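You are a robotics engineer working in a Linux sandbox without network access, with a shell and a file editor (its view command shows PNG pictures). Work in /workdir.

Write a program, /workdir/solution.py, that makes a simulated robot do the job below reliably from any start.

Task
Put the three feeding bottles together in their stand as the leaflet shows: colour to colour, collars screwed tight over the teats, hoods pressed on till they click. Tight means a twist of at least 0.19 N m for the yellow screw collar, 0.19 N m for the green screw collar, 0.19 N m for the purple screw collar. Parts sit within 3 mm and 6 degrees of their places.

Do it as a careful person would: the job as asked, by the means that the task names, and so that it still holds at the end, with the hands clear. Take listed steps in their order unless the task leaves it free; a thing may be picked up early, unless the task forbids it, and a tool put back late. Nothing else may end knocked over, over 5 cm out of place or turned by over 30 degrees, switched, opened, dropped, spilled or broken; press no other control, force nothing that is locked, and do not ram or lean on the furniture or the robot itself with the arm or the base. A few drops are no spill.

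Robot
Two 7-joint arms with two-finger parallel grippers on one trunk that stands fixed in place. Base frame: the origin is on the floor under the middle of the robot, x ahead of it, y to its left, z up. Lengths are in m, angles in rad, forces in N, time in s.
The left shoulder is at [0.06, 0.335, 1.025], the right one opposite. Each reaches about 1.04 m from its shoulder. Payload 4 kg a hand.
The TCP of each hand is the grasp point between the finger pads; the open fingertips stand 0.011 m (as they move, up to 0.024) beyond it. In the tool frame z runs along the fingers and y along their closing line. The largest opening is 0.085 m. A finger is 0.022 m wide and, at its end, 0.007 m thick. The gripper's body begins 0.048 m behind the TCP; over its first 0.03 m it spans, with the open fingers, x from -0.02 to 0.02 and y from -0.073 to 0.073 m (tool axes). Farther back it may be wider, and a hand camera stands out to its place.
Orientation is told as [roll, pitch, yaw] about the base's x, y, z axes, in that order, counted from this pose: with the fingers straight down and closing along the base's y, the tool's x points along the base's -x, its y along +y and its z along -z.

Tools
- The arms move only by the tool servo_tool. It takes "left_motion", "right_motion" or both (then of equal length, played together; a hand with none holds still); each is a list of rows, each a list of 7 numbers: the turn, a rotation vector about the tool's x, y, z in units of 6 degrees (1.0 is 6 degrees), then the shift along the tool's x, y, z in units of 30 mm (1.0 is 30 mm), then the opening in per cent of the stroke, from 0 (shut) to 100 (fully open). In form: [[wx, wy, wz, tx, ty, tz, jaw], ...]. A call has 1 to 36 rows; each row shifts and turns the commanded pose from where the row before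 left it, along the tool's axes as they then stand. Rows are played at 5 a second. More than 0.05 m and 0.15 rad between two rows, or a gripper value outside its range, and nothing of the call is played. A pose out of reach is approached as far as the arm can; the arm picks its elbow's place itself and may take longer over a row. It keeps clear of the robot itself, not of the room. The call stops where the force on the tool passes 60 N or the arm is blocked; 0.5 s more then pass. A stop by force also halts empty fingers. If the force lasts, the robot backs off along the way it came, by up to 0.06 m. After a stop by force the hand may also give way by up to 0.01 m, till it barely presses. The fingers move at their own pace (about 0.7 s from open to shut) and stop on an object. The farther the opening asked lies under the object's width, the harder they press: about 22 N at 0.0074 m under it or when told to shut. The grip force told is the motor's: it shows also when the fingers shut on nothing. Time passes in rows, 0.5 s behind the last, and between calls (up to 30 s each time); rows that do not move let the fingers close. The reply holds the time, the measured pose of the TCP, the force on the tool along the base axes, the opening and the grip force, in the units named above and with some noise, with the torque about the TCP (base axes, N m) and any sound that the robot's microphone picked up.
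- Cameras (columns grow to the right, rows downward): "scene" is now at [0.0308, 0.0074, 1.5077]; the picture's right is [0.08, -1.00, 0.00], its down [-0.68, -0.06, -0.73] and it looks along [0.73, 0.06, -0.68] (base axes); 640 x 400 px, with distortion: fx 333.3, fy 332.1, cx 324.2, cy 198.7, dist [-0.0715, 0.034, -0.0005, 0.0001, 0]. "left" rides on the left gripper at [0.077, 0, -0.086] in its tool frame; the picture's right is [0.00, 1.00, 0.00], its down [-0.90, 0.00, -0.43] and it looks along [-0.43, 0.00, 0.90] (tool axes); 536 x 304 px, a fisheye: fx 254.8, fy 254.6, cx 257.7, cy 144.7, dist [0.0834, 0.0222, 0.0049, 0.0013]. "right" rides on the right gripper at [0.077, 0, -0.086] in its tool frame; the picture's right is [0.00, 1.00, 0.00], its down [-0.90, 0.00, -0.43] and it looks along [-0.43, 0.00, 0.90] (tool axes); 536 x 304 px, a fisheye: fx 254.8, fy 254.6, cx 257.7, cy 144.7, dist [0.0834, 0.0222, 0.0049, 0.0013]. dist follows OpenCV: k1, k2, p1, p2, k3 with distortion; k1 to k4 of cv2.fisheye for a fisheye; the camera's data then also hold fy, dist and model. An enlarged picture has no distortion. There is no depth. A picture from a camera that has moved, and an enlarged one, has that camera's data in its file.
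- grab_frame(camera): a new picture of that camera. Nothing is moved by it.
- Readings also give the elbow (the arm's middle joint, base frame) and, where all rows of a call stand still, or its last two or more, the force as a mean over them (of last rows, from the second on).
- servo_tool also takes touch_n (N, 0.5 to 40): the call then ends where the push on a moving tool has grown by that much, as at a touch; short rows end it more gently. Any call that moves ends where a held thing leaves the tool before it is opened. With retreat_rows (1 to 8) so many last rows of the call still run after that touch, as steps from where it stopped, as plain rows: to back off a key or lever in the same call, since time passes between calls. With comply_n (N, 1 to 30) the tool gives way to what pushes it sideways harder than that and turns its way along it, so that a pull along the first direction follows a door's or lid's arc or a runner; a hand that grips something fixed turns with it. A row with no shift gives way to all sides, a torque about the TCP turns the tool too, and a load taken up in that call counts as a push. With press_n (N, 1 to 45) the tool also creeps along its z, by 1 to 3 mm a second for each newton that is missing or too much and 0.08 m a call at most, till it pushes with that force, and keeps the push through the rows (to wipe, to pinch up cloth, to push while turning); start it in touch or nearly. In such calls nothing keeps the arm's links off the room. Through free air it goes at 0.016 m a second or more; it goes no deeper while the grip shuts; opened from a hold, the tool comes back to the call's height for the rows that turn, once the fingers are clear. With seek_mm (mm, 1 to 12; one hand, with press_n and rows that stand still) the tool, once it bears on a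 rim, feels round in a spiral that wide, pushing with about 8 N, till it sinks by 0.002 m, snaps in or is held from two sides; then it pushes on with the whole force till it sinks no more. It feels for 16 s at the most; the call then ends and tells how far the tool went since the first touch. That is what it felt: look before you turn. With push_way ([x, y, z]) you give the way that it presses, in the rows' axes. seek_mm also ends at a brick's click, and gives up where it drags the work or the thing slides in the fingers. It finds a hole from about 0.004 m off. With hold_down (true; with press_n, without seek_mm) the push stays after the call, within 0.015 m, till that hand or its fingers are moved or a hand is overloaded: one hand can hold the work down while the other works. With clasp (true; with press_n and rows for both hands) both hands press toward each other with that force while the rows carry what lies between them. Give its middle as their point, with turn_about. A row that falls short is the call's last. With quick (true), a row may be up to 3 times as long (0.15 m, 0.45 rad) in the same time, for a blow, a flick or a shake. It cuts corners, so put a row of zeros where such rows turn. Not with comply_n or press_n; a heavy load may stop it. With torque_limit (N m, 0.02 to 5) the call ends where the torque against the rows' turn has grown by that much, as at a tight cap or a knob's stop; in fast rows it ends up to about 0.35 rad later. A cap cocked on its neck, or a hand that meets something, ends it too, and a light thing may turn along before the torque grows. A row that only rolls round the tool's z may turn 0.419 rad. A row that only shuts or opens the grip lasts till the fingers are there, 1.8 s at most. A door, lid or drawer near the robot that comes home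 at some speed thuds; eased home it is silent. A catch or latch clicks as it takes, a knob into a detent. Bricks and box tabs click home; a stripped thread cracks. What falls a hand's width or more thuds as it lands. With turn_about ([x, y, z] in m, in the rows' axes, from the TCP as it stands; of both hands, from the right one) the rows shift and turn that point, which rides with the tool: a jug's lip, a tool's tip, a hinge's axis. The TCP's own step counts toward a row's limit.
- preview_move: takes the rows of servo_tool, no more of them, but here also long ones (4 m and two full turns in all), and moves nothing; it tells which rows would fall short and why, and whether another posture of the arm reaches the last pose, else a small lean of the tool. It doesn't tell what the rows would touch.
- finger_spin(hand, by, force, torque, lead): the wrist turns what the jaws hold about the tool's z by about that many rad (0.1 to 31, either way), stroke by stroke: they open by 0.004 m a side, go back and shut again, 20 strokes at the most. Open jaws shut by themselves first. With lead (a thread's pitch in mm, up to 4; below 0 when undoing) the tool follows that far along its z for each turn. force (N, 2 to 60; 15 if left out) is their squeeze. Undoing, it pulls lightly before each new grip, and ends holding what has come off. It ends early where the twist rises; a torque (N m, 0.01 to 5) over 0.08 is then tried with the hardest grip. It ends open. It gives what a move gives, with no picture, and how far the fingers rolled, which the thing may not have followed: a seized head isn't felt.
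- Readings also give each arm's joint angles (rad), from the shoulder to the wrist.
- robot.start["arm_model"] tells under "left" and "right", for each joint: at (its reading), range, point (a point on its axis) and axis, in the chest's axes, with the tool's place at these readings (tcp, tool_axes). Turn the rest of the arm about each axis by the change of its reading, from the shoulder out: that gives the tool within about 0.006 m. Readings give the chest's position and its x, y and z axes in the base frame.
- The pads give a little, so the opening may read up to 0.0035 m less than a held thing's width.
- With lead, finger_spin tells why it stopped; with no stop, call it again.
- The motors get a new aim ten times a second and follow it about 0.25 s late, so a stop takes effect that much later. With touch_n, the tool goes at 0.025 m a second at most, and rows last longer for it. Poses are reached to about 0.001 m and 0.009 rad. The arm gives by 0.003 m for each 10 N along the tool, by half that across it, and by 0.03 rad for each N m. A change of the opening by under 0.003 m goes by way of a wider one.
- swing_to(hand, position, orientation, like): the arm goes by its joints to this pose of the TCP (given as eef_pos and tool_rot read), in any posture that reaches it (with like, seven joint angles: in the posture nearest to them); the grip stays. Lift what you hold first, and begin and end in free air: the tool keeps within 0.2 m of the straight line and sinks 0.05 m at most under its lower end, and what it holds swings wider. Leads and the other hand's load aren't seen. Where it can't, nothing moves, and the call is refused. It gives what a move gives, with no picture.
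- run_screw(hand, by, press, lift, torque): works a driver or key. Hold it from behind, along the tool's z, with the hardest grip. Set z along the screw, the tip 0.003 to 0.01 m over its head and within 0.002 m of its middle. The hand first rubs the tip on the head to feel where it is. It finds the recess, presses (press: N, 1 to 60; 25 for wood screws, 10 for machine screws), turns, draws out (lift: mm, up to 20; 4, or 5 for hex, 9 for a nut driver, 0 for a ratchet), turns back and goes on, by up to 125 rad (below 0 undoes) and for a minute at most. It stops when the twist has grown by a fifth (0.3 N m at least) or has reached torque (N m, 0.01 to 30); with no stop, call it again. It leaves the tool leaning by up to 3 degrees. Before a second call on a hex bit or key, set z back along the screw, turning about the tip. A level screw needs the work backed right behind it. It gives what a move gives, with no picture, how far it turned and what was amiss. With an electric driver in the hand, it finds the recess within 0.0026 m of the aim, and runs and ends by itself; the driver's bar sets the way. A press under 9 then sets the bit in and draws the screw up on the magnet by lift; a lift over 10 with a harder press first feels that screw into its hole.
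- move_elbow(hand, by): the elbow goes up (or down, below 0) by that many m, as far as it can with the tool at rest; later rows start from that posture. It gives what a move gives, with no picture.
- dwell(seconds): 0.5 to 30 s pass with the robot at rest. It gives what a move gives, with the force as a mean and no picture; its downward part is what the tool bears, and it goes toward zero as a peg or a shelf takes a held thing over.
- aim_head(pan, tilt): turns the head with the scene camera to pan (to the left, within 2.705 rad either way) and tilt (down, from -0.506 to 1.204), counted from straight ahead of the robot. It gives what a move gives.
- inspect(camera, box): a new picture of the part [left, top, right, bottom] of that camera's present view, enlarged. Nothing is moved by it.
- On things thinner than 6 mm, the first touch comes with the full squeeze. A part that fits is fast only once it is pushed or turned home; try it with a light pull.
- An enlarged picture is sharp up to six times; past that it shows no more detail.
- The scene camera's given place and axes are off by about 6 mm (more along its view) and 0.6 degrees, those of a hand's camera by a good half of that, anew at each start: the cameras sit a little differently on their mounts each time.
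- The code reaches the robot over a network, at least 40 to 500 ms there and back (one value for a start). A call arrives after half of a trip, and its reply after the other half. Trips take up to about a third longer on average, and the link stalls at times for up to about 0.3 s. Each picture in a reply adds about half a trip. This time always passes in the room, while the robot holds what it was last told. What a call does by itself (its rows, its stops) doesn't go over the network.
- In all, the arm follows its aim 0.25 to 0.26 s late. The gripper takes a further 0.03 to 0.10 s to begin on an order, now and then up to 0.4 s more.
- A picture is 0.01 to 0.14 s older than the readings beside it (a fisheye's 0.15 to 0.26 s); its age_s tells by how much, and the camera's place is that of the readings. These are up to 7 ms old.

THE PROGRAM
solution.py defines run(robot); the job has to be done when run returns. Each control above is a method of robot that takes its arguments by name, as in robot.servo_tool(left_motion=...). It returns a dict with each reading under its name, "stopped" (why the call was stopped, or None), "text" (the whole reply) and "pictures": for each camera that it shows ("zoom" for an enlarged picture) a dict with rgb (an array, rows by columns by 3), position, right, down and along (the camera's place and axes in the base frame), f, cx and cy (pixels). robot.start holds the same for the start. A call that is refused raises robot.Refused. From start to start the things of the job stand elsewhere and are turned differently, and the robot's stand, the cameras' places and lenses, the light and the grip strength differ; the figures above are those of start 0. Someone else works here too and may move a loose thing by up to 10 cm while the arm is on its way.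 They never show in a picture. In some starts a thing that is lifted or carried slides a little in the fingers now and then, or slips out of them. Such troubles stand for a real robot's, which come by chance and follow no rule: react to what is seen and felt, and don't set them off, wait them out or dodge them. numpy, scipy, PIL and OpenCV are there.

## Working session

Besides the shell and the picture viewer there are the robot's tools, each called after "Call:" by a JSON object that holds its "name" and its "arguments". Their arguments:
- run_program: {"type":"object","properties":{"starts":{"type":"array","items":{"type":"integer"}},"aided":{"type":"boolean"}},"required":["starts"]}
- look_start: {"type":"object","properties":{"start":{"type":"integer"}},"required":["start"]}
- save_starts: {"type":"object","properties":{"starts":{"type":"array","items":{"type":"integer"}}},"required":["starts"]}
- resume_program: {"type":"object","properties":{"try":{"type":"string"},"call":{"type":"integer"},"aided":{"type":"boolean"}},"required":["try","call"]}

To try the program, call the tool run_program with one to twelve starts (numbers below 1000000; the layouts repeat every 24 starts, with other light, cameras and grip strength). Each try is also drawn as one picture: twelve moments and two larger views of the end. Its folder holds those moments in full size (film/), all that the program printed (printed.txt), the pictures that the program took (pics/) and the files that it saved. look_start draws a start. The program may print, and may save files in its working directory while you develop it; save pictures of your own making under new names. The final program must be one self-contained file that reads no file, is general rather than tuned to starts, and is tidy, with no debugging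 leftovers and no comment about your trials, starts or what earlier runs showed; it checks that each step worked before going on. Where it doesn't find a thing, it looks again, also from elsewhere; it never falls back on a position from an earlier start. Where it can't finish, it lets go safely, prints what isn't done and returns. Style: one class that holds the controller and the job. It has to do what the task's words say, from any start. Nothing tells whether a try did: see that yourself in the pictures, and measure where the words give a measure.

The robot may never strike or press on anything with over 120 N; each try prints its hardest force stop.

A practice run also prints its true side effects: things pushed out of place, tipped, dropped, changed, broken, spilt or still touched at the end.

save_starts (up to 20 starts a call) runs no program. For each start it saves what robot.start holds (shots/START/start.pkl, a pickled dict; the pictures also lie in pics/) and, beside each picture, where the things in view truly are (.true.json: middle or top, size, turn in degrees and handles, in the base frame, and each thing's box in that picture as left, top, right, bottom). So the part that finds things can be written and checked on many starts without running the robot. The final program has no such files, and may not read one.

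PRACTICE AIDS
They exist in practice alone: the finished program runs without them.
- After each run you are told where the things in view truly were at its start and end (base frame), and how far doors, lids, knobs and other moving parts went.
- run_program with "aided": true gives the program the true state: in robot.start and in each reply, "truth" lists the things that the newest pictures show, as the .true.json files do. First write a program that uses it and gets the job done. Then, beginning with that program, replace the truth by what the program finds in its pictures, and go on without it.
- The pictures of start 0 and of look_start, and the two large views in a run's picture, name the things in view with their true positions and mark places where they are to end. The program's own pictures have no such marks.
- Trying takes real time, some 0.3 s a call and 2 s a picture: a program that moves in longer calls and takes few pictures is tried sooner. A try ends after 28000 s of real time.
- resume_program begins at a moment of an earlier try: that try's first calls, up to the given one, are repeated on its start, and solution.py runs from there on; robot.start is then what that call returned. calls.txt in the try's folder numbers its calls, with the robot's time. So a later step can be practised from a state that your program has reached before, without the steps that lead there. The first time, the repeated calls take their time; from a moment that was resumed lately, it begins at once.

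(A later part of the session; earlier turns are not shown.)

```bash
cd /workdir && cat src/c_move.py
```

```text
class BottleJob:
    """The controller of both arms, and the job."""

    def __init__(self, robot):
        self.robot = robot
        self.state = robot.start
        self.jaw = {hand: STROKE for hand in HANDS}
        self.mount = {hand: np.zeros(6) for hand in HANDS}
        self.parked = set()
        self.table = 0.9
        self.rings = {}
        self.parts = []
        self.vacated = []
        self.fitted = {}
        self.tight = set()
        self.held = None

    # ------------------------------------------------------------------ motion

    def frame(self, hand):
        turn = Rotation.from_euler("xyz", self.state[hand + "_tool_rot"]).as_matrix()
        return np.array(self.state[hand + "_eef_pos"]), turn @ TOOL_AT_ZERO

    def pose(self, hand):
        tcp, tool = self.frame(hand)
        heading = np.arctan2(tool[0, 1], -tool[1, 1])
        if abs(heading) > 2.4 and heading * SIDE[hand] * self.state[hand + "_joint angles"][6] > 0:
            heading -= 2 * np.pi * np.sign(heading)
        return np.array([*tcp, heading, np.arctan2(tool[2, 0], -tool[2, 2])])

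    def rows(self, hand, poses, rest):
        """The servo rows that lead from the measured pose through these poses and then stand still."""
        tcp, tool = self.frame(hand)
        rows = []
        for pose in poses:
            turned = axes(*pose[3:])
            turn = Rotation.from_matrix(tool.T @ turned).as_rotvec()
            rows.append([*turn / (6 * DEG), *tool.T @ (pose[:3] - tcp) / 0.03])
            tcp, tool = pose[:3], turned
        return [[*map(float, row), 100 * self.jaw[hand] / STROKE] for row in rows + [[0] * 6] * rest]

    def play(self, hand, poses, rest=0, **options):
        """Takes the hand through closely spaced poses; tells whether it got there unhindered."""
        self.parked.discard(hand)
        size = 36 - rest
        for i in range(0, max(len(poses), 1), size):
            rows = self.rows(hand, poses[i:i + size], rest if i + size >= len(poses) else 0)
            self.state = self.robot.servo_tool(**{hand + "_motion": rows}, **options)
            if self.state["stopped"] or "out of reach" in self.state["text"]:
                return False
        return True

    def move(self, hand, *goals, step=0.044, turn=0.13, rest=0, **options):
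        poses = [self.pose(hand)]
        for goal in goals:
            change = goal - poses[-1]
            count = int(max(np.linalg.norm(change[:3]) / step, np.hypot(*change[3:]) / turn)) + 1
            poses.extend(np.linspace(poses[-1], goal, count + 1)[1:])
        return self.play(hand, poses[1:], rest, **options)

    def go(self, hand, *goals, **options):
        """A move through free air, which has to arrive."""
        self.move(hand, *goals, **options)
        if self.state["stopped"]:
            raise RuntimeError(f"the {hand} hand was stopped on its way: {self.state['stopped']}")
        miss = self.pose(hand) - goals[-1]
        if np.linalg.norm(miss[:3]) > 0.012 or np.abs(miss[3:]).max() > 0.05:
            raise RuntimeError(f"the {hand} hand did not get where it was sent")

    def set_jaw(self, hand, opening):
        self.jaw[hand] = opening
        self.play(hand, [], rest=1)
        return self.state[hand + "_opening"]

    def swing(self, hand, pose, flipped=False):
        """Brings the arm by its joints into the elbow-up posture for this pose."""
        turn = Rotation.from_matrix(axes(*pose[3:]) @ TOOL_AT_ZERO).as_euler("xyz")
        self.parked.discard(hand)
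        try:
            self.state = self.robot.swing_to(hand=hand, position=pose[:3].tolist(), orientation=turn.tolist(),
                                             like=posture(hand, pose, flipped)[0].tolist())
        except self.robot.Refused:
            self.go(hand, pose)

    def hub(self, hand):
        return np.array([0.48, SIDE[hand] * 0.33, self.table + PARK_HEIGHT - 0.02, 0, 5 * DEG])

    def level_hub(self, hand):
        return np.array([0.62, SIDE[hand] * 0.25, self.table + PARK_HEIGHT - 0.03, -SIDE[hand] * 12 * DEG, 76 * DEG])

    def climb(self, hand, pose, height=TRAVEL_HEIGHT):
        """Poses straight above the given one, up to that height over the table."""
        top = self.table + height
        return [raised(hand, pose, z) for z in (pose[2] + 0.05, pose[2] + 0.10) if z < top - 0.02] + (
            [raised(hand, pose, top)] if pose[2] < top - 0.005 else [])

    def park(self, hand):
        if hand in self.parked:
            return
        aside = np.array([0.34, SIDE[hand] * 0.63, self.table + PARK_HEIGHT, SIDE[hand] * 30 * DEG, 0])
        self.straighten(hand)
        self.go(hand, *self.climb(hand, self.pose(hand)), self.hub(hand), aside)
        self.parked.add(hand)

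    def straighten(self, hand):
        """Brings the arm back to its usual posture if the shoulder or the wrist has wound itself up."""
        joints = self.state[hand + "_joint angles"]
        if abs(joints[2]) > 1.2 or abs(joints[4]) > 2.4 or joints[5] < 0:
            self.go(hand, *self.climb(hand, self.pose(hand)), self.hub(hand))
            self.swing(hand, self.hub(hand))

    def travel(self, hand, goal, height=TRAVEL_HEIGHT, **options):
        """Takes the hand to the goal over the top of everything, with the other hand out of the way."""
        self.park(OTHER[hand])
        self.straighten(hand)
        way = [self.hub(hand)] if hand in self.parked else self.climb(hand, self.pose(hand), height)
        self.go(hand, *way, *self.climb(hand, goal, height)[::-1], goal, **options)

    def home_in(self, hand, goal, point, drops):
        """Comes down on the goal in steps, each correcting where the given tool-frame point stands."""
        aim = goal[:3] + axes(*goal[3:]) @ point
        for drop in drops:
            tcp, tool = self.frame(hand)
            miss = aim + drop * UP - (tcp + tool @ point)
            if drop == drops[-1] and np.linalg.norm(miss[:2]) < 0.0003 and abs(miss[2]) < 0.001:
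                break
            if not self.shift(hand, miss, rest=1, touch_n=4):
                return False
        return True

    def shift(self, hand, by, step=0.01, rest=0, **options):
        """Moves the hand in a straight line, without turning it."""
        count = int(np.linalg.norm(by) / step) + 1
        jaw = 100 * self.jaw[hand] / STROKE
        row = [0, 0, 0, *map(float, self.frame(hand)[1].T @ by / count / 0.03), jaw]
        self.state = self.robot.servo_tool(**{hand + "_motion": [row] * count + [[0] * 6 + [jaw]] * rest}, **options)
        return not self.state["stopped"] and "out of reach" not in self.state["text"]

    # ---------------------------------------------------------------- planning

    def obstacles(self, but=()):
        """The stand and the parts as upright cylinders: x, y, radius, top."""
        ends = self.rings[COLOURS[0]], self.rings[COLOURS[-1]]
        found = [[*centre[:2], 0.045, centre[2]] for centre in np.linspace(*ends, 7)]
        for part in self.parts:
            if not any(part is other for other in but):
                found += [[*part.foot[:2], radius, part.foot[2] + top] for radius, top in PARTS[part.kind].bulk]
        return np.array(found)

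    def clearance(self, points, obstacles):
        """The least distance from each set of points to the obstacles."""
        least = np.full(points.shape[:-2], 1.0)
        low, high = points.reshape(-1, 3).min(0), points.reshape(-1, 3).max(0)
        for x, y, radius, top in obstacles:
            if (low[:2] - 0.08 < [x, y]).all() and (high[:2] + 0.08 > [x, y]).all():
                out = np.hypot(points[..., 0] - x, points[..., 1] - y) - radius
                over = points[..., 2] - top
                gap = np.hypot(np.maximum(out, 0), np.maximum(over, 0)) + np.minimum(np.maximum(out, over), 0)
                least = np.minimum(least, gap.min(-1))
        return least

    def overhang(self, points):
        """A cost for reaching out beyond the places of the job's things, where unknown things may stand."""
        places = [part.foot[:2] for part in self.parts] + [place[:2] for place in self.vacated]
        places += [(ring + 0.07 * way)[:2] for ring in self.rings.values() for way in level(np.arange(8) * np.pi / 4)]
        hull = ConvexHull(places + [(0, -0.9), (0, 0.9), (0.38, -0.7), (0.38, 0.7)]).equations
        beyond = (points[..., :2] @ hull[:, :2].T + hull[:, 2]).max(-1)
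        allowed = np.interp(points[..., 2] - self.table, [0.16, 0.18, 0.28, 0.30], [0.025, 0.05, 0.05, 0.13])
        return excess(beyond - allowed, 0, 0.02).max(-1)

    def crowding(self, poses, opening, but=()):
        """A cost for how near the hand comes to things in these poses; infinite where it would touch them."""
        points = placed(hand_points(opening), poses)
        gap = self.clearance(points, self.obstacles(but))
        return np.where(gap > 0.002, excess(-gap, -0.016, 0.005) + self.overhang(points), np.inf)

    def stack(self, colour):
        return [part for (_, place), part in self.fitted.items() if place == colour]

    def grasps(self, hand, kind, foot, straight, but, rims=()):
        """For each lean, the best pose to hold such a part standing at this foot, and its cost.

        The hand has to be able to rise from there by the given distance without leaning further.
        """
        shape = PARTS[kind]
        headings = bearing(hand, foot) + np.arange(-130, 131, 10) * DEG
        poses = grasp_poses(foot, shape.pads, shape.width, headings, LEANS[:, None])
        above = [raised(hand, poses, z) for z in (poses[..., 2] + 0.05, poses[..., 2] + 0.10, self.table + TRAVEL_HEIGHT)]
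        cost = np.max([strain(hand, way) for way in (poses, lifted(poses, straight), *above)], 0)
        cost += 0.1 * (headings - bearing(hand, foot)) ** 2
        for direction, distance, weight in rims:
            askew = headings - direction
            reach = (shape.opening / 2 + 0.007) * np.abs(np.sin(askew)) + 0.013 * np.abs(np.cos(askew))
            cost += weight * np.clip((reach - distance + 0.006) / 0.008, 0, 1.5)
        cost += ((above[-1][..., 4] - poses[..., 4]) / (15 * DEG)) ** 2
        able = np.isfinite(cost)
        if able.any():
            cost[able] += np.max([self.crowding(way[able], shape.opening, but) for way in (poses, *above[:2])], 0)
        best = cost.argmin(1)
        return poses[np.arange(len(LEANS)), best], cost.min(1)

    def plan_carry(self, part, goal, below, hands=HANDS):
        """The hand and the two poses, of equal lean, that take a part to the goal most easily."""
        plans = []
        for hand in hands:
            picks, pick_cost = self.grasps(hand, part.kind, part.foot, 0.02, [part], part.rims)
            puts, put_cost = self.grasps(hand, part.kind, goal, 0.05, [part, *below])
            between = np.linspace(*raised(hand, [picks, puts], self.table + TRAVEL_HEIGHT), 5)
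            cost = pick_cost + put_cost + 0.5 * strain(hand, between).max(0) + (LEANS / (25 * DEG)) ** 2
            best = cost.argmin()
            plans.append(SimpleNamespace(hand=hand, pick=picks[best], put=puts[best], cost=cost[best]))
        return min(plans, key=lambda plan: plan.cost)

    def plan_view(self, hand, target, height, slants, tilts, like):
        """A pose at that height, near the given one, from which the camera sees the target.

        The line of sight is to slant from the vertical by an angle within slants, and to pass the tool's z
        on the fingers' side by an angle within tilts.
        """
        headings = bearing(hand, target) + np.arange(-120, 121, 10) * DEG
        grid = np.array(list(product(headings, np.arange(0, 51, 5) * DEG, np.linspace(*tilts, 5) * DEG)))
        slant = grid[:, 1] - grid[:, 2]
        wanted = (np.abs(slant) >= slants[0] * DEG - 1e-6) & (np.abs(slant) <= slants[1] * DEG + 1e-6)
        (heading, lean, _), slant = grid[wanted].T, slant[wanted]
        offset = axes(heading, lean) @ CAMERA
        drop = self.table + height + offset[:, 2] - target[2]
        camera = target + UP * drop[:, None] - level(heading) * (drop * np.tan(slant))[:, None]
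        poses = np.column_stack([camera - offset, heading, lean])
        cost = strain(hand, poses) + 0.5 * np.sum((poses[:, 3:] - like[3:]) ** 2, 1)
        cost += self.overhang(placed(hand_points(STROKE)[::3], poses))
        others = self.obstacles([part for part in self.parts if np.linalg.norm((part.foot - target)[:2]) < 0.02])
        sight = target + np.linspace(0.1, 0.6, 11)[:, None] * (camera - target)[:, None]
        cost += excess(-self.clearance(sight, others[others[:, 3] > target[2] + 0.02].reshape(-1, 4)), -0.04, 0.01)
        return poses[cost.argmin()], cost.min()

    def plan_twist(self, colour):
        """Which hand holds the bottle from the side, and between which poses the other one turns the collar."""
        bottle, collar = self.fitted["bottle", colour], self.fitted["collar", colour]
        stack, shape, plans = self.stack(colour), PARTS["collar"], []
        for hand in HANDS:
            headings = bearing(hand, collar.foot) + np.arange(-130, 131, 5) * DEG
            leans = np.array([0, 5, 10, 15, 20, 27, 34]) * DEG
            turns = grasp_poses(collar.foot, (0.0, 0.013), shape.width, headings, leans[:, None])
            cost = np.maximum(strain(hand, turns), strain(hand, lifted(turns, 0.01)))
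            able = np.isfinite(cost)
            if not able.any():
                continue
            cost[able] += self.crowding(turns[able], shape.opening, stack)
            outline = hand_points(shape.opening)
            outline[outline[:, 0] > 0.06, 2] += 0.015
            points = placed(outline, turns[able])
            for hold in self.holds(OTHER[hand], bottle, stack):
                total = cost.copy()
                gap = self.gap_to_hand(points, hold.pose)
                total[able] += np.where(gap > 0.006, excess(-gap, -0.016, 0.005), np.inf)
                for steps in (20, 18, 16, 14, 12, 10, 8, 6):
                    worst = np.lib.stride_tricks.sliding_window_view(total, steps + 1, axis=1).max(-1)
                    worst += (leans[:, None] / (15 * DEG)) ** 2
                    i, k = np.unravel_index(worst.argmin(), worst.shape)
                    plans.append(SimpleNamespace(hand=hand, hold=hold, headings=(headings[k + steps], headings[k]),
                                                 lean=leans[i], cost=worst[i, k] + hold.cost + 60 / steps))
        return min(plans, key=lambda plan: plan.cost, default=SimpleNamespace(cost=np.inf))

    def holds(self, hand, bottle, stack):
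        """The best few ways for this hand to hold the bottle from the side."""
        heading, lean = np.array(list(product(np.arange(-90, 91, 6) * DEG, np.array([68, 73, 78]) * DEG))).T
        along = axes(heading, lean)[:, :, 2]
        poses = np.column_stack([bottle.foot + 0.062 * UP - 0.008 * along, heading, lean])
        backs = poses - np.column_stack([0.07 * along, 0 * along[:, :2]])
        crowding = np.maximum(self.crowding(poses, PARTS["collar"].opening, stack),
                              self.crowding(backs, PARTS["collar"].opening, stack))
        cost = crowding + 0.3 * np.maximum(strain(hand, poses, True), strain(hand, lifted(backs, 0.1), True))
        cost += excess(SIDE[hand] * heading, 0.2, 0.2) + heading ** 2
        return [SimpleNamespace(pose=poses[i], back=backs[i], cost=cost[i])
                for i in np.argsort(cost)[:12] if np.isfinite(cost[i])]

    def gap_to_hand(self, points, pose):
        """The least distance from each set of points to the hand that holds a bottle, its fingers left out."""
        local = (points - pose[:3]) @ axes(*pose[3:])
        boxes = hand_boxes(PARTS["bottle"].width)[8:]
        return np.min([np.linalg.norm(np.maximum(np.maximum(low - local, local - high), 0), axis=-1).min(-1)
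                       for low, high in boxes], 0)
```

```bash
cd /workdir && cat src/d_see.py src/e_job.py
```

```text
    # ------------------------------------------------------------------ seeing

    def picture(self, hand, centre=None, radius=0.0):
        """A picture from the hand's camera: the whole view, or enlarged round a ball in the room."""
        if centre is None:
            return self.robot.grab_frame(camera=hand)["pictures"][hand]
        lens = self.robot.start["pictures"][hand]
        tcp, tool = self.frame(hand)
        seen = ((centre - tcp) @ tool - CAMERA) @ CAMERA_AXES
        column, row = fisheye(seen, lens)
        half = max(lens["f"] * np.arcsin(min(radius / np.linalg.norm(seen), 0.6)), 30)
        height, width = lens["rgb"].shape[:2]
        column, row = np.clip(column, half, width - half), np.clip(row, min(half, 100), height - min(half, 100))
        box = [column - half, max(row - half, 0), column + half, min(row + half, height)]
        return self.robot.inspect(camera=hand, box=[int(edge) for edge in box])["pictures"]["zoom"]

    def survey_poses(self, hand):
        views = {"left": [(0.45, 0.56, 10, 20), (0.59, 0.40, 0, 30), (0.50, 0.22, 0, 14), (0.53, 0.04, 0, 34)],
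                 "right": [(0.59, -0.36, 0, 30), (0.50, -0.17, 0, 16), (0.52, 0.02, 0, 34)]}
        return [np.array([x, y, self.table + PARK_HEIGHT, heading * DEG, lean * DEG]) for x, y, heading, lean in views[hand]]

    def calibration_poses(self, hand):
        """Poses from which the camera sees the stand from several sides and in several parts of its view."""
        stand, poses = self.rings[COLOURS[1]], []
        for wish in ((-70, 28, 12, 0.04), (-20, 42, 12, -0.06), (10, 12, 22, 0.06), (70, 28, 12, -0.04)):
            turn, lean = np.array(list(product(np.arange(-20, 21, 10), np.arange(-16, 21, 4)))).T
            heading, tilt = bearing(hand, stand) + (wish[0] + turn) * DEG, wish[2] * DEG
            tool = axes(heading, (wish[1] + lean) * DEG)
            sight = tool @ [-np.sin(tilt), 0, np.cos(tilt)]
            tcp = stand + wish[3] * tool[..., 1] - tool @ CAMERA
            tcp += sight * ((self.table + TRAVEL_HEIGHT - tcp[:, 2]) / sight[:, 2])[:, None]
            options = np.column_stack([tcp, heading, (wish[1] + lean) * DEG])
            cost = strain(hand, options) + (turn / 15) ** 2 + (lean / 8) ** 2
            cost += self.overhang(placed(hand_points(STROKE)[::3], options))
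            if cost.min() < 20:
                poses.append(options[cost.argmin()])
        return poses

    # ---------------------------------------------------------------- handling

    def observe(self, hand, target, like, laden=False, banded=False):
        """Takes the hand to where its camera has a good view of the target."""
        tilts = (5, 10) if laden else (8, 32)
        view, _ = self.plan_view(hand, target, TRAVEL_HEIGHT, (22, 34) if banded else (0, 26), tilts, like)
        self.travel(hand, view, rest=3)

    def lower(self, hand, pose, rest=0):
        """Comes down on the pose from above, stopping at any touch; tells whether it got there."""
        here = self.pose(hand)
        way = [step for step in self.climb(hand, pose)[::-1] if step[2] < here[2] + 0.005]
        if np.abs(here - (way + [pose])[0]).max() > 0.01 and here[2] > self.table + TRAVEL_HEIGHT - 0.01:
            self.go(hand, way.pop(0) if way else pose)
        return self.move(hand, *way, pose, step=0.02, rest=rest, touch_n=4)

    def withdraw(self, hand):
        """Takes the hand straight up from among the things."""
        self.go(hand, *self.climb(hand, self.pose(hand)) or [self.pose(hand)], step=0.025)

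    def pick(self, hand, part, like, goal, below):
        """Takes a loose part so that it can be put down at the goal; returns the plan once it is in the hand."""
        shape = PARTS[part.kind]
        self.jaw[hand] = shape.opening
        self.observe(hand, middle(part), like, banded=part.kind == "bottle")
        if not self.review(hand, part) or not self.locate(hand, part):
            return None
        plan, seen = self.plan_carry(part, goal, below, [hand]), part.foot.copy()
        if not np.isfinite(plan.cost):
            return None
        arrived = self.lower(hand, lifted(plan.pick, shape.bulk[-1][1] - shape.pads[0] + 0.012), rest=2)
        if not (arrived and self.locate(hand, part, rough=True) and np.linalg.norm(part.foot - seen) < 0.005):
            self.withdraw(hand)
            return None
        pose = plan.pick + np.r_[part.foot - seen, 0, 0]
        if not self.home_in(hand, pose, np.zeros(3), (0.011, 0)) or self.state[hand + "_contact_force"][2] > 2.5:
            side = np.sign(self.state[hand + "_torque"][:2] @ level(pose[3])[:2])
            part.rims.append((pose[3] + side * np.pi / 2, shape.opening / 2 + 0.002, 12))
            self.withdraw(hand)
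            return None
        if abs(self.set_jaw(hand, 0) - shape.width + 0.001) > 0.004:
            self.set_jaw(hand, shape.opening)
            self.withdraw(hand)
            return None
        tcp, tool = self.frame(hand)
        self.held = SimpleNamespace(hand=hand, part=part, foot=(part.foot - tcp) @ tool * [1, 0, 1], axis=UP @ tool)
        self.check_grip()
        self.vacated.append(part.foot.copy())
        self.shift(hand, 0.02 * UP)
        self.withdraw(hand)
        return plan

    def holding_pose(self, goal, heading):
        """The pose in which the held part stands upright with its foot at the goal."""
        lean = np.arctan2(self.held.axis[0], -self.held.axis[2])
        return np.array([*goal - axes(heading, lean) @ self.held.foot, heading, lean])

    def held_foot(self):
        tcp, tool = self.frame(self.held.hand)
        return tcp + tool @ self.held.foot

    def insert(self, goal, heading):
        """Lowers the held part onto its seat, feeling round if it catches; tells whether it is there."""
        hand, kind = self.held.hand, self.held.part.kind
        entry = PARTS[kind].entry
        for offset in [0 * UP, *0.0012 * level(np.array([0, 3, 1, 4, 2, 5]) * np.pi / 3)]:
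            pose = self.holding_pose(goal + offset, heading)
            if self.home_in(hand, pose, self.held.foot, (entry + 0.008, entry + 0.003)):
                self.shift(hand, -(entry + 0.006) * UP, step=0.0015, touch_n=3)
                if kind == "hood":
                    self.press_home(hand, goal)
                self.check_grip()
                if self.held_foot()[2] - goal[2] < 0.0025:
                    return True
            self.shift(hand, (goal[2] + entry + 0.014 - self.held_foot()[2]) * UP)
        return False

    def press_home(self, hand, goal):
        """Presses the held hood down until it clicks."""
        for _ in range(6):
            if "snap" in self.state["text"] or self.held_foot()[2] < goal[2] - 0.002:
                return
            self.shift(hand, -0.002 * UP, rest=1)

    def let_go(self):
        hand, part = self.held.hand, self.held.part
        part.foot, part.rims, self.held = self.held_foot(), [], None
        self.set_jaw(hand, PARTS[part.kind].opening)
        self.shift(hand, 0.03 * UP)
        self.withdraw(hand)

    def seat(self, kind, colour):
        """Where the foot of that part belongs."""
        centre = self.stack(colour)[-1].foot if self.stack(colour) else self.rings[colour]
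        return np.array([*centre[:2], self.table + HOLE_FLOOR + PARTS[kind].seat])

    def fit(self, part, colour, plan):
        """Takes a loose part to its place in the stand."""
        hand, shape = plan.hand, PARTS[part.kind]
        plan = self.pick(hand, part, plan.pick, self.seat(part.kind, colour), self.stack(colour))
        if not plan:
            return
        for _ in range(3):
            below = self.stack(colour)
            self.observe(hand, middle(below[-1]) if below else self.rings[colour], plan.put, True, part.kind == "teat")
            if not self.locate_stand(hand, colour):
                raise RuntimeError("the stand is not where it was")
            self.check_grip()
            goal = self.seat(part.kind, colour)
            over = self.holding_pose(goal + (shape.entry + 0.02) * UP, plan.put[3])
            if self.lower(hand, over, rest=2):
                self.check_grip()
                if self.insert(goal, plan.put[3]):
                    break
            self.withdraw(hand)
        else:
            raise RuntimeError(f"the {part.kind} does not go onto its place")
        self.let_go()
        self.fitted[part.kind, colour] = part
        self.observe(hand, middle(part), plan.put, banded=part.kind == "bottle")
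        self.locate(hand, part)

    def set_aside(self, part):
        """Moves a loose part to the place, left free by another one, from which it is easiest to take."""
        others = self.obstacles([part])
        spots = [spot for spot in self.vacated if self.clearance(spot[None] + 0.005 * UP, others) > 0.04]
        plans = [(self.plan_carry(part, spot, []), spot) for spot in spots]
        plan, spot = min(plans, key=lambda pair: pair[0].cost, default=(None, None))
        plan = plan and np.isfinite(plan.cost) and self.pick(plan.hand, part, plan.pick, spot, [])
        if not plan:
            return
        self.vacated.pop()
        self.travel(plan.hand, raised(plan.hand, plan.put, self.table + TRAVEL_HEIGHT), rest=2)
        self.check_grip()
        self.lower(plan.hand, self.holding_pose(spot + 0.008 * UP, plan.put[3]))
        self.shift(plan.hand, -0.014 * UP, step=0.0015, touch_n=3)
        self.let_go()

    # -------------------------------------------------------------- tightening

    def take_hold(self, hand, hold, colour):
        """Grips the bottle from the side, so that it cannot turn in the stand."""
        bottle = self.fitted["bottle", colour]
        planned = bottle.foot.copy()
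        above = at_height(hold.back, self.table + PARK_HEIGHT - 0.04)
        self.jaw[hand] = PARTS["bottle"].opening
        self.go(hand, self.hub(hand))
        self.swing(hand, self.level_hub(hand), flipped=True)
        self.go(hand, above, lifted(hold.back, 0.09))
        if not (self.move(hand, hold.back, step=0.02, rest=3, touch_n=4) and self.locate(hand, bottle)):
            return False
        if np.linalg.norm(bottle.foot - planned) > 0.008:
            return False
        pose = hold.pose + np.r_[bottle.foot - planned, 0, 0]
        return (self.move(hand, pose, step=0.02, touch_n=3) and self.home_in(hand, pose, np.zeros(3), (0,))
                and abs(self.set_jaw(hand, 0) - PARTS["bottle"].width) < 0.005)

    def give_up_hold(self, hand, hold):
        self.set_jaw(hand, PARTS["bottle"].opening)
        self.go(hand, hold.back, at_height(hold.back, self.table + PARK_HEIGHT - 0.04), step=0.03)
        self.go(hand, self.level_hub(hand))
        self.swing(hand, self.hub(hand))
        self.park(hand)

    def twist(self, hand, centre):
        """The torque about the upright through the centre with which the hand was last resisted."""
        lever = self.frame(hand)[0] - centre
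        return self.state[hand + "_torque"][2] + np.cross(lever, self.state[hand + "_contact_force"])[2]

    def screw(self, hand, plan, collar):
        """Turns the collar in strokes, and in small steps once it resists, until it is tight; tells whether it is."""
        shape, (first, last) = PARTS["collar"], plan.headings
        foot = np.array([*collar.foot[:2], self.table + HOLE_FLOOR + COLLAR_HOME])

        def gripping(heading):
            sunk = THREAD_PITCH * (first - heading) / (2 * np.pi)
            return grasp_poses(foot - np.multiply.outer(sunk, UP), (0.0, 0.013), shape.width, heading, plan.lean)

        headings = np.linspace(first, last, int((first - last) / 0.13) + 2)
        if not self.lower(hand, lifted(gripping(first), 0.008)):
            return False
        down = (-UP @ axes(first, plan.lean)).tolist()
        for count in range(int(3 * 2 * np.pi / (first - last))):
            self.home_in(hand, gripping(first), np.zeros(3), (0,))
            if abs(self.set_jaw(hand, 0) - shape.width) > 0.005:
                return False
            press = dict(press_n=5, push_way=down) if count * (first - last) < 1.5 * np.pi else {}
            self.play(hand, gripping(headings[1:]), torque_limit=0.15, **press)
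            twists = []
            while self.state["stopped"] or twists or self.twist(hand, foot) > 0.12:
                heading = self.pose(hand)[3] - 3 * DEG
                if heading < last - 8 * DEG:
                    break
                self.play(hand, [gripping(heading)], rest=2)
                twists = [self.twist(hand, foot)]
                while twists[0] > TWIST_AIM and len(twists) < 5:
                    self.play(hand, [], rest=2)
                    twists.append(self.twist(hand, foot))
                self.note(f"stroke {count} twist {np.round(twists, 2)}")
                if np.mean(twists) > TWIST_AIM:
                    return True
            self.set_jaw(hand, shape.opening)
            self.play(hand, gripping(headings[headings > self.pose(hand)[3] + 0.01][::-1]))
        return False

    def tighten(self, colour):
        collar = self.fitted["collar", colour]
        plan = self.plan_twist(colour)
        if not np.isfinite(plan.cost):
            raise RuntimeError(f"the hands cannot both get at the {colour} bottle")
        hand, holder = plan.hand, OTHER[plan.hand]
        for each in HANDS:
            self.park(each)
        if self.take_hold(holder, plan.hold, colour):
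            self.jaw[hand] = PARTS["collar"].opening
            over = grasp_poses(collar.foot, (0.0, 0.013), PARTS["collar"].width, plan.headings[0], plan.lean)
            self.go(hand, self.hub(hand), raised(hand, over, self.table + TRAVEL_HEIGHT), rest=3)
            if self.locate(hand, collar) and self.screw(hand, plan, collar):
                collar.foot[2] = self.table + HOLE_FLOOR + COLLAR_HOME
                self.tight.add(colour)
            self.set_jaw(hand, PARTS["collar"].opening)
            self.shift(hand, 0.03 * UP)
            self.park(hand)
            self.locate(holder, collar)
        self.give_up_hold(holder, plan.hold)

    # --------------------------------------------------------------------- job

    def loose(self, kinds=KINDS):
        return [part for part in self.parts
                if part.kind in kinds and not any(part is other for other in self.fitted.values())]

    def choose(self, kind):
        """The next part of this kind, its colour and its plan: the farthest one that is easy, else the easiest."""
        options = []
        for part in sorted(self.loose([kind]), key=lambda part: -part.foot[0]):
            for colour in COLOURS:
                if (kind, colour) not in self.fitted and part.colour in (colour, None):
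                    options.append((part, colour, self.plan_carry(part, self.seat(kind, colour), self.stack(colour))))
            if any(plan.cost < 8 for _, _, plan in options):
                break
        return min(options, key=lambda option: option[2].cost)

    def walled_in(self, part):
        """Whether the part will be hard to take once the parts before it stand in the stand."""
        if min(np.linalg.norm((part.foot - ring)[:2]) for ring in self.rings.values()) > 0.16:
            return False
        earlier = KINDS[:KINDS.index(part.kind)]
        present = self.parts
        self.parts = self.loose(KINDS[KINDS.index(part.kind):]) + [
            SimpleNamespace(kind=kind, foot=self.seat(kind, colour)) for kind in earlier for colour in COLOURS]
        cost = min(self.grasps(hand, part.kind, part.foot, 0.02, [part])[1].min() for hand in HANDS)
        self.parts = present
        return cost > 10

    def assemble(self, kind):
        for _ in range(12):
            if all((kind, colour) in self.fitted for colour in COLOURS):
                return
            if kind == "bottle" and self.fitted:
                for part in filter(self.walled_in, self.loose(KINDS[1:])):
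                    self.set_aside(part)
            part, colour, plan = self.choose(kind)
            self.note(f"FIT {colour} {kind} {plan.hand} cost {plan.cost:.1f} pick {plan.pick} put {plan.put}")
            if not np.isfinite(plan.cost):
                raise RuntimeError(f"no hand can get at the {colour} {kind}")
            self.fit(part, colour, plan)
        raise RuntimeError(f"a {kind} could not be fitted")

    def get_ready(self):
        """Lifts both hands and turns their cameras to the front."""
        for hand in HANDS:
            start, hub = self.pose(hand), self.hub(hand)
            up = at_height(start, max(start[2], self.table + PARK_HEIGHT))
            self.go(hand, up, np.r_[hub[:2], up[2:]], at_height(hub, up[2]))

    def run(self):
        self.get_ready()
        self.survey()
        for kind in KINDS:
            self.assemble(kind)
            if kind == "collar":
                for colour in COLOURS:
                    for _ in range(2):
                        if colour not in self.tight:
                            self.tighten(colour)
        for hand in HANDS:
            self.park(hand)
```

```bash
cd /workdir && cat dev/aided.py dev/spy.py dev/data.py dev/sub.py dev/L.py dev/pics.py
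```

```text
HALF = {'bottle': .054, 'teat': .022, 'collar': .0105, 'hood': .023}
def kind_of(n): return 'teat' if 'wide teat' in n else 'collar' if 'screw collar' in n else 'hood' if 'bottle hood' in n else 'bottle' if 'feeding bottle' in n and n.split()[0] in COLOURS else None
class Aided(BottleJob):
    def note(self, text): log('NOTE', text)
    def tag(self, **k):
        self.robot.tf.write(_json.dumps({'n': -self.robot.n, 'tag': k}, default=lambda o: np.asarray(o).tolist()) + '\n'); self.robot.tf.flush()
    def true(self, part, near=None):
        near = middle(part) if near is None else near
        ts = [t for t in self.robot.truth if kind_of(t['name']) == part.kind and (part.kind == 'teat' or t['name'].split()[0] == part.colour)]
        return min(ts, key=lambda t: np.linalg.norm(np.array(t['centre']) - near), default=None)
    def true_stand(self):
        for t in self.robot.truth:
            if 'stand' in t['name']:
                for k, c in enumerate(COLOURS): self.rings[c] = np.array([*t['centre'][:2], .9305]) + (k - 1) * .088 * level(t['yaw'] * DEG)
                return t
    def gather(self):
        for t in self.robot.truth:
            kind = kind_of(t['name'])
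            if not kind: continue
            colour = None if kind == 'teat' else t['name'].split()[0]
            foot = np.array(t['centre']) - HALF[kind] * UP
            same = [p for p in self.parts if p.kind == kind and p.colour == colour]
            if kind == 'teat' and len(same) < 3: same = [p for p in same if np.linalg.norm(p.foot - foot) < 0.02]
            if not same: self.parts.append(SimpleNamespace(kind=kind, colour=colour, foot=foot, axis=UP, rims=[])); continue
            p = min(same, key=lambda p: np.linalg.norm(p.foot - foot))
            if self.held and p is self.held.part: continue
            if np.linalg.norm(p.foot - foot) > 0.005 or t.get('tilt', 0) > 3: log('MOVED', t['name'], p.foot, foot, t.get('tilt')); p.foot = foot
    def survey(self):
        for hand in HANDS[::-1]:
            for pose in self.survey_poses(hand):
                self.travel(hand, pose, rest=2); self.picture(hand); self.tag(what='survey'); self.gather(); self.true_stand()
            if self.rings:
                for pose in self.calibration_poses(hand):
                    self.travel(hand, pose, rest=4); self.picture(hand, self.rings['green'], 0.14); self.tag(what='calib')
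        log('parts', len(self.parts), self.rings)
    def review(self, hand, part):
        self.picture(hand); self.tag(what='review', kind=part.kind, colour=part.colour, foot=part.foot); self.gather(); return True
    def locate(self, hand, part, rough=False):
        self.picture(hand, middle(part), PARTS[part.kind].bulk[-1][1] / 2 + 0.035)
        self.tag(what='rough' if rough else 'locate', kind=part.kind, colour=part.colour, foot=part.foot)
        t = self.true(part)
        if t is None or np.linalg.norm(np.array(t['centre']) - middle(part)) > 0.03:
            log('LOST', part.kind, part.colour, t and t['centre']); self.picture(hand); self.gather(); return False
        foot = np.array(t['centre']) - HALF[part.kind] * UP
        log('LOCATE', part.kind, part.colour, foot, (foot - part.foot) * 1e3, 'tilt', t.get('tilt', 0), 'yaw', t['yaw']); part.foot = foot
        return True
    def locate_stand(self, hand, colour):
        if self.stack(colour): return self.locate(hand, self.stack(colour)[-1])
        self.picture(hand, self.rings[colour], 0.07); self.tag(what='ring', colour=colour)
        t = self.true_stand(); log('STAND', t and (t['centre'], t['yaw'])); return t is not None
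    def check_grip(self):
        h = self.held; tcp, tool = self.frame(h.hand)
        mid = tcp + tool @ (h.foot + h.axis * HALF[h.part.kind])
        self.picture(h.hand, mid, HALF[h.part.kind] + 0.03)
        self.tag(what='grip', kind=h.part.kind, colour=h.part.colour, foot=h.foot, axis=h.axis)
        t = self.true(h.part, mid)
        if t is None: log('GRIP not seen'); return
        d = (np.array(t['centre']) - mid) @ tool; want = np.degrees(np.arccos(min(1, (tool @ h.axis)[2])))
        log('GRIP', h.part.kind, (d * 1e3).round(1), f"tilt {t.get('tilt', 0)} expected {want:.1f}", 'SLID' if np.abs(d).max() > 0.0013 or abs(t.get('tilt', 0) - want) > 2 else '')
        if np.abs(d).max() > 0.03: raise RuntimeError('DROPPED ' + str(t))
        if np.abs(d).max() > 0.0009: h.foot = h.foot + d * [1, 0, 1]
def run(robot):
    job = Aided(Spy(robot))
    try: job.run()
    except Exception: print(_tb.format_exc()[-700:])
    print('clock', job.state['clock'], 'fitted', len(job.fitted), 'tight', job.tight)

# ---------------------------------------------------------------- development only
import json as _json, time as _time, builtins as _builtins, traceback as _tb
np.set_printoptions(precision=4, suppress=True, linewidth=220)
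_LOG = open('log.txt', 'w')
def log(*a): _builtins.print(*a, file=_LOG, flush=True)
def print(*a):
    _builtins.print(*a); log('PRINT', *a)
class Spy:
    """Logs every call; keeps the truth of each picture."""
    def __init__(s, robot):
        s.robot = robot; s.start = robot.start; s.Refused = robot.Refused; s.n = 0; s.truth = []; s.all = {}
        s.t0 = _time.time(); s.tf = open('truth.jsonl', 'w'); s.last = robot.start; s.keep(robot.start)
    def keep(s, r):
        tr = r.get('truth')
        if tr:
            if isinstance(tr, dict): tr = tr.get('things', tr)
            s.truth = tr
        if r.get('pictures'):
            s.tf.write(_json.dumps({'n': s.n, 'truth': tr or [], 'read': {k: v for k, v in s.last.items() if k.startswith(('left_', 'right_', 'clock'))}}, default=lambda o: np.asarray(o).tolist()) + '\n'); s.tf.flush()
    def __getattr__(s, name):
        f = getattr(s.robot, name)
        def call(**k):
            s.n += 1
            try: r = f(**k)
            except s.robot.Refused as e:
                log(f'#{s.n} {name} REFUSED {e}'); s.n -= 1; raise
            if 'left_eef_pos' in r: s.last = r
            s.keep(r)
            hands = [h for h in ('left', 'right') if h + '_motion' in k or k.get('hand') == h]
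            opt = {a: (np.round(b, 3).tolist() if not isinstance(b, (str, bool)) else b) for a, b in k.items() if 'motion' not in a and a != 'hand'}
            std = ('clock', 'left_', 'right_', 'chest', 'head')
            extra = [l[:150] for l in r['text'].split('\n') if not l.startswith(std) and 'joints allow' not in l and l != r.get('stopped') and l.strip()]
            if name in ('grab_frame', 'inspect'): log(f'#{s.n} {name} {opt}'); return r
            if name == 'preview_move': log(f'#{s.n} preview {hands} {extra}'); return r
            for h in hands or ['left', 'right']:
                R = Rotation.from_euler('xyz', r[h + '_tool_rot']).as_matrix() @ np.diag([-1., 1, -1])
                hd = np.degrees(np.arctan2(R[0, 1], -R[1, 1])); ln = np.degrees(np.arctan2(R[2, 0], -R[2, 2]))
                log(f"#{s.n} [{r['clock']:.1f}|{_time.time()-s.t0:.0f}] {name[:5]} {h[0]} n={len(k.get(h+'_motion', []))}", r[h + '_eef_pos'], f"h{hd:.1f} l{ln:.1f} r{np.degrees(R[2,1]):.1f}", 'F', r[h + '_contact_force'], 'T', r[h + '_torque'], 'o', r[h + '_opening'], 'g', r[h + '_gripper_force'], 'q', np.round(r[h + '_joint angles'], 2).tolist(), opt or '', (r['stopped'] or '')[:90], extra or '')
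            return r
        return call
import glob, json, os, numpy as np, cv2
from scipy.spatial.transform import Rotation
np.set_printoptions(precision=4, suppress=True, linewidth=200)
def load(run):
    """pictures of a run, in order, each with truth, readings and hand."""
    files=[f for f in sorted(glob.glob(f'/workdir/runs/{run}/pics/*.png'),key=lambda f:int(os.path.basename(f).split('_')[0])) if not os.path.basename(f).startswith('000')]
    T=[json.loads(l) for l in open(f'/workdir/runs/{run}/truth.jsonl')]
    import re
    ns={int(m) for m in re.findall(r'#(\d+) (?:grab_frame|inspect) \{',open(f'/workdir/runs/{run}/log.txt').read())}
    T=[t for t in T if t['n'] in ns]
    assert len(T)==len(files),(run,len(T),len(files))
    out=[]
    for f,t in zip(files,T):
        d=json.load(open(f[:-3]+'json')); d['file']=f; d['rgb']=cv2.imread(f)[:,:,::-1].copy(); d['truth']=t['truth']; d['read']=t['read']; d['n']=t['n']
        d['hand']=min(('left','right'),key=lambda h:abs(np.linalg.norm(np.array(t['read'][h+'_eef_pos'])-d['position'])-0.1154))
        out.append(d)
    return out
def sub(f,a,b):
    f='/workdir/'+f; s=open(f).read(); assert s.count(a)==1,(f,s.count(a),a); open(f,'w').write(s.replace(a,b))
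def between(f,a,b,new):
    f='/workdir/'+f; s=open(f).read(); i=s.index(a); k=s.index(b,i) if b else len(s); open(f,'w').write(s[:i]+new+s[k:])
import sys,re,glob
"""L.py run [from to] : compact log"""
run=sys.argv[1]; a,b=(int(sys.argv[2]),int(sys.argv[3])) if len(sys.argv)>3 else (0,10**9); opts=sys.argv[4] if len(sys.argv)>4 else ''
n=0
for l in open(glob.glob(f'/workdir/runs/{run}*/log.txt')[0]):
    m=re.match(r'#(\d+)',l); n=int(m[1]) if m else n
    if not a<=n<=b: continue
    if 'q' not in opts: l=re.sub(r' q \[[^\]]*\]','',l)
    if 't' not in opts: l=re.sub(r' T \[[^\]]*\]','',l)
    if 'f' not in opts: l=re.sub(r' F \[[^\]]*\]','',l)
    l=l.replace(', ',' ').replace('servo ','').replace("'",''); l=re.sub(r'(?<![0-9])0\.','.',l); l=re.sub(r'\|\d+\]',']',l); l=re.sub(r' +',' ',l)
    print(l.rstrip()[:260])
"""pics.py run n1 n2 ... : montage of the pictures taken at these logged call numbers (a-b for ranges)"""
import sys,glob,re,os; sys.path.insert(0,'/workdir')
from mont import mont
def files(run):
    d=glob.glob(f'/workdir/runs/{run}*')[0]
    fs=[f for f in sorted(glob.glob(d+'/pics/*.png'),key=lambda f:int(os.path.basename(f).split('_')[0])) if not os.path.basename(f).startswith('000')]
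    ns=[int(m) for m in re.findall(r'#(\d+) (?:grab_frame|inspect) \{',open(d+'/log.txt').read())]
    return dict(zip(ns,fs))
if __name__=='__main__':
    out=[];lab=[]
    for a in sys.argv[3:]:
        if 'start' in a: F=files(a); run=a; continue
        lo,hi=map(int,(a.split('-')*2)[:2])
        for n in F:
            if lo<=n<=hi: out.append(F[n]); lab.append(f'{run} #{n}')
    mont(out,'/workdir/view/b.png',int(sys.argv[1]),float(sys.argv[2]),lab)
```

```bash
cd /workdir && cat dev/t1.py dev/t2.py mont.py; ls runs; ls runs/019_start3 runs/019_start3/pics | head -60; head -c 1500 runs/019_start3/truth.jsonl; cat runs/019_start3/pics/00[2-4]*.json | head -60
```

```text
import sys; sys.path.insert(0,'/workdir/dev')
from data import *
from scipy.optimize import least_squares
from scipy.ndimage import map_coordinates, gaussian_filter1d
CH={'yellow':np.array([.5,.5,-1]),'green':np.array([-.5,1,-.5]),'purple':np.array([.5,-1,.5])}
def cam(d,m=np.zeros(6)):
    R=np.array([d['right'],d['down'],d['along']]).T
    return np.array(d['position'])+R@m[:3], R@Rotation.from_rotvec(m[3:6]).as_matrix()
def proj(d,P,m=np.zeros(6)):
    c,R=cam(d,m); q=(P-c)@R
    return (q[:,:2]/q[:,2:]*(1+m[6])+m[7:9]*PP)*d['f']+[d['cx'],d['cy']]
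A=np.linspace(0,2*np.pi,90,endpoint=False); U=np.c_[np.cos(A),np.sin(A),0*A]
def edges(d,col,c,r,sign,m,reach):
    im=d['rgb'].astype(float)@CH[col]
    p=proj(d,c+r*U,m); t=np.roll(p,-1,0)-np.roll(p,1,0); n=np.c_[t[:,1],-t[:,0]]; n/=np.linalg.norm(n,axis=1)[:,None]
    n*=np.sign(np.sum(n*(p-p.mean(0)),1))[:,None]
    s=np.arange(-reach-3,reach+3.01,0.5); q=p[:,None]+s[None,:,None]*n[:,None]
    g=-sign*gaussian_filter1d(map_coordinates(im,[q[...,1],q[...,0]],order=1,cval=np.nan),2.0,axis=1,order=1)
    g=np.nan_to_num(g); k=g[:,6:-6].argmax(1)+6; i=np.arange(len(k)); a,b,cc=g[i,k-1],g[i,k],g[i,k+1]
    off=s[k]+0.5*np.clip(0.5*(a-cc)/(a-2*b+cc-1e-9),-1,1); ok=b>0.4*np.median(b)
    return ok,p+off[:,None]*n,n
PP=float(sys.argv[1])
for run in sys.argv[2:]:
    D=[d for d in load(run) if 'zoom' in d['file']]
    st=[t for d in D for t in d['truth'] if 'stand' in t['name']][0]
    u=np.array([np.cos(np.radians(st['yaw'])),np.sin(np.radians(st['yaw'])),0]); c0=np.array(st['centre'])+[0,0,.015]
    print(run,st['centre'],st['yaw'])
    for h in ('left','right'):
        DD=[d for d in D if d['hand']==h]
        x=np.r_[np.zeros(6),(c0-0.088*u),c0,(c0+0.088*u),0.030,0.036,0,0,0]
        for reach in (12,6,3):
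            obs=[]
            for d in DD:
                for k,col in enumerate(CH):
                    for j,sign in ((0,-1),(1,1)):
                        obs.append((d,k,j,*edges(d,col,x[6+3*k:9+3*k],x[15+j],sign,np.r_[x[:6],x[17:]],reach)))
            def res(x): return np.concatenate([np.sum((proj(d,x[6+3*k:9+3*k]+x[15+j]*U,np.r_[x[:6],x[17:]])-q)*n,1)[ok] for d,k,j,ok,q,n in obs])
            s=least_squares(res,x,loss='cauchy',f_scale=reach/8,x_scale=1e-3); x=s.x
        print(' ',h,'mount mm',x[:3]*1e3,'deg',np.degrees(x[3:6]),'r',x[15:17]*1e3,'f,c',x[17:],'med',np.median(abs(s.fun)).round(3))
        C=x[6:15].reshape(3,3); print('   ',(C*1e3).round(2).tolist(),np.linalg.norm(np.diff(C,axis=0),axis=1)*1e3)
        for d in DD:
            def r1(y): return np.concatenate([np.sum((proj(d,C[k]+np.r_[y,0]+x[15+j]*U,np.r_[x[:6],x[17:]])-q)*n,1)[ok] for dd,k,j,ok,q,n in obs if dd is d])
            print('  ',(least_squares(r1,[0,0],loss='cauchy',f_scale=.4,x_scale=1e-3).x*1e3).round(2),end='')
        print()
exec(open('/workdir/dev/t1.py').read().split("PP=float")[0]); PP=0
def stand(x,k): return np.array([x[6]+(k-1)*0.088*np.cos(x[8]),x[7]+(k-1)*0.088*np.sin(x[8]),0.9305])
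FF=float(sys.argv[1])
for run in sys.argv[2:]:
    D=[d for d in load(run) if 'zoom' in d['file']]
    st=[t for d in D for t in d['truth'] if 'stand' in t['name']][0]
    print(run,st['centre'],st['yaw'])
    for h in ('left','right'):
        DD=[d for d in D if d['hand']==h]
        x=np.r_[np.zeros(6),st['centre'][:2],np.radians(st['yaw']),0.030,0.036,0]
        M=lambda x:np.r_[x[:6],x[11]*FF,0,0]
        for reach in (12,6,3):
            obs=[(d,k,j,*edges(d,col,stand(x,k),x[9+j],sign,M(x),reach)) for d in DD for k,col in enumerate(CH) for j,sign in ((0,-1),(1,1))]
            def res(x): return np.concatenate([np.sum((proj(d,stand(x,k)+x[9+j]*U,M(x))-q)*n,1)[ok] for d,k,j,ok,q,n in obs])
            s=least_squares(res,x,loss='cauchy',f_scale=reach/8,x_scale=1e-3); x=s.x
        print(' ',h,'mm',(x[:3]*1e3).round(2),'deg',np.degrees(x[3:6]).round(2),'stand',(x[6:8]*1e3).round(2),np.degrees(x[8]).round(2),'r',(x[9:11]*1e3).round(2),'f',x[11].round(4),'med',np.median(abs(s.fun)).round(3))
        for d in DD:
            def r1(y): return np.concatenate([np.sum((proj(d,stand(x+np.r_[np.zeros(8),y[3],0,0,0],k)+y[:3]+x[9+j]*U,M(x))-q)*n,1)[ok] for dd,k,j,ok,q,n in obs if dd is d])
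            y=least_squares(r1,[0,0,0,0],loss='cauchy',f_scale=.4,x_scale=1e-3)
            R=Rotation.from_euler('xyz',d['read'][h+'_tool_rot']).as_matrix()@np.diag([-1.,1,-1])
            if FF==0: print('      ',(y.x[:3]*1e3).round(2),np.degrees(y.x[3]).round(2),np.median(abs(y.fun)).round(3),'cam in tool',((d['position']-np.array(d['read'][h+'_eef_pos']))@R*1e3).round(1),(np.array(d['along'])@R).round(4),d['age_s'])
import sys, cv2, numpy as np
def mont(files, out, cols=2, scale=1.0, labels=None):
    ims=[cv2.imread(f) if isinstance(f,str) else f for f in files]
    if scale!=1: ims=[cv2.resize(i,None,fx=scale,fy=scale,interpolation=cv2.INTER_CUBIC if scale>1 else cv2.INTER_AREA) for i in ims]
    h=max(i.shape[0] for i in ims); w=max(i.shape[1] for i in ims)
    rows=(len(ims)+cols-1)//cols
    M=np.zeros((rows*h,cols*w,3),np.uint8)
    for k,i in enumerate(ims):
        r,c=divmod(k,cols); M[r*h:r*h+i.shape[0],c*w:c*w+i.shape[1]]=i
        t=labels[k] if labels else (files[k][-28:] if isinstance(files[k],str) else str(k))
        cv2.putText(M,t,(c*w+4,r*h+14),0,0.45,(0,0,0),3); cv2.putText(M,t,(c*w+4,r*h+14),0,0.45,(0,255,255),1)
    cv2.imwrite(out,M)
if __name__=='__main__':
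    mont(sys.argv[4:],sys.argv[1],int(sys.argv[2]),float(sys.argv[3]))
003_start15
004_start0
005_start0
006_start0
007_start0
008_start8
009_start8
010_start8
011_start8
012_start8
013_start8
014_start8
015_start0
015_start1
015_start6
015_start9
016_start8
017_start0
017_start8
018_start0
018_start1
018_start19
018_start8
019_start10
019_start11
019_start13
019_start18
019_start2
019_start21
019_start22
019_start23
019_start3
019_start4
019_start6
019_start7
runs/019_start3:
calls.txt
film
film.png
log.txt
pics
printed.txt
solution.py
truth.jsonl

runs/019_start3/pics:
000_left.json
000_left.png
000_right.json
000_right.png
000_scene.json
000_scene.png
007_right.json
007_right.png
010_right.json
010_right.png
012_right.json
012_right.png
014_zoom.json
014_zoom.png
017_zoom.json
017_zoom.png
019_zoom.json
019_zoom.png
022_zoom.json
022_zoom.png
026_left.json
026_left.png
029_left.json
029_left.png
031_left.json
031_left.png
033_left.json
033_left.png
036_zoom.json
036_zoom.png
041_zoom.json
041_zoom.png
044_zoom.json
044_zoom.png
046_zoom.json
046_zoom.png
049_left.json
049_left.png
050_zoom.json
050_zoom.png
054_zoom.json
054_zoom.png
055_left.json
055_left.png
059_left.json
059_left.png
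060_zoom.json
060_zoom.png
064_zoom.json
{"n": 0, "truth": [{"name": "bottle stand", "centre": [0.56, 0.14, 0.915], "size": [0.26, 0.084, 0.03], "yaw": -90.0, "tilt": 0, "foot_top_z": [0.9, 0.93]}, {"name": "yellow feeding bottle", "centre": [0.618, 0.531, 0.958], "size": [0.056, 0.056, 0.108], "yaw": -85.0, "tilt": 0, "foot_top_z": [0.904, 1.012]}, {"name": "wide teat", "centre": [0.481, 0.658, 0.922], "size": [0.042, 0.042, 0.044], "yaw": -143.0, "tilt": 0, "foot_top_z": [0.9, 0.944]}, {"name": "green feeding bottle", "centre": [0.658, 0.238, 0.954], "size": [0.056, 0.056, 0.108], "yaw": -64.0, "tilt": 0, "foot_top_z": [0.9, 1.008]}, {"name": "wide teat", "centre": [0.475, 0.152, 0.922], "size": [0.042, 0.042, 0.044], "yaw": 131.0, "tilt": 0, "foot_top_z": [0.9, 0.944]}, {"name": "purple feeding bottle", "centre": [0.597, 0.343, 0.958], "size": [0.056, 0.056, 0.108], "yaw": 15.0, "tilt": 0, "foot_top_z": [0.904, 1.012]}, {"name": "wide teat", "centre": [0.503, 0.434, 0.926], "size": [0.042, 0.042, 0.044], "yaw": 49.0, "tilt": 0, "foot_top_z": [0.904, 0.948]}, {"name": "yellow screw collar", "centre": [0.493, -0.21, 0.914], "size": [0.056, 0.056, 0.021], "yaw": 48.0, "tilt": 0, "foot_top_z": [0.904, 0.925]}, {"name": "yellow bottle hood", "centre": [0.564, -0.04, 0.927], "size": [0.056, 0.056, 0.046], "yaw": 174.0, "tilt": 0, "foot_top_z": [0.904, 0.95]}, {"name": "green screw collar", "centre": [0.444, 0.046, 0.91], "size": [0.056, 0.056, 0.021], "yaw": -171.0, "tilt": 0, "foot_top_z": [0.9, 0.921]}, {"name": "grecat: 'runs/019_start3/pics/00[2-4]*.json': No such file or directory
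```

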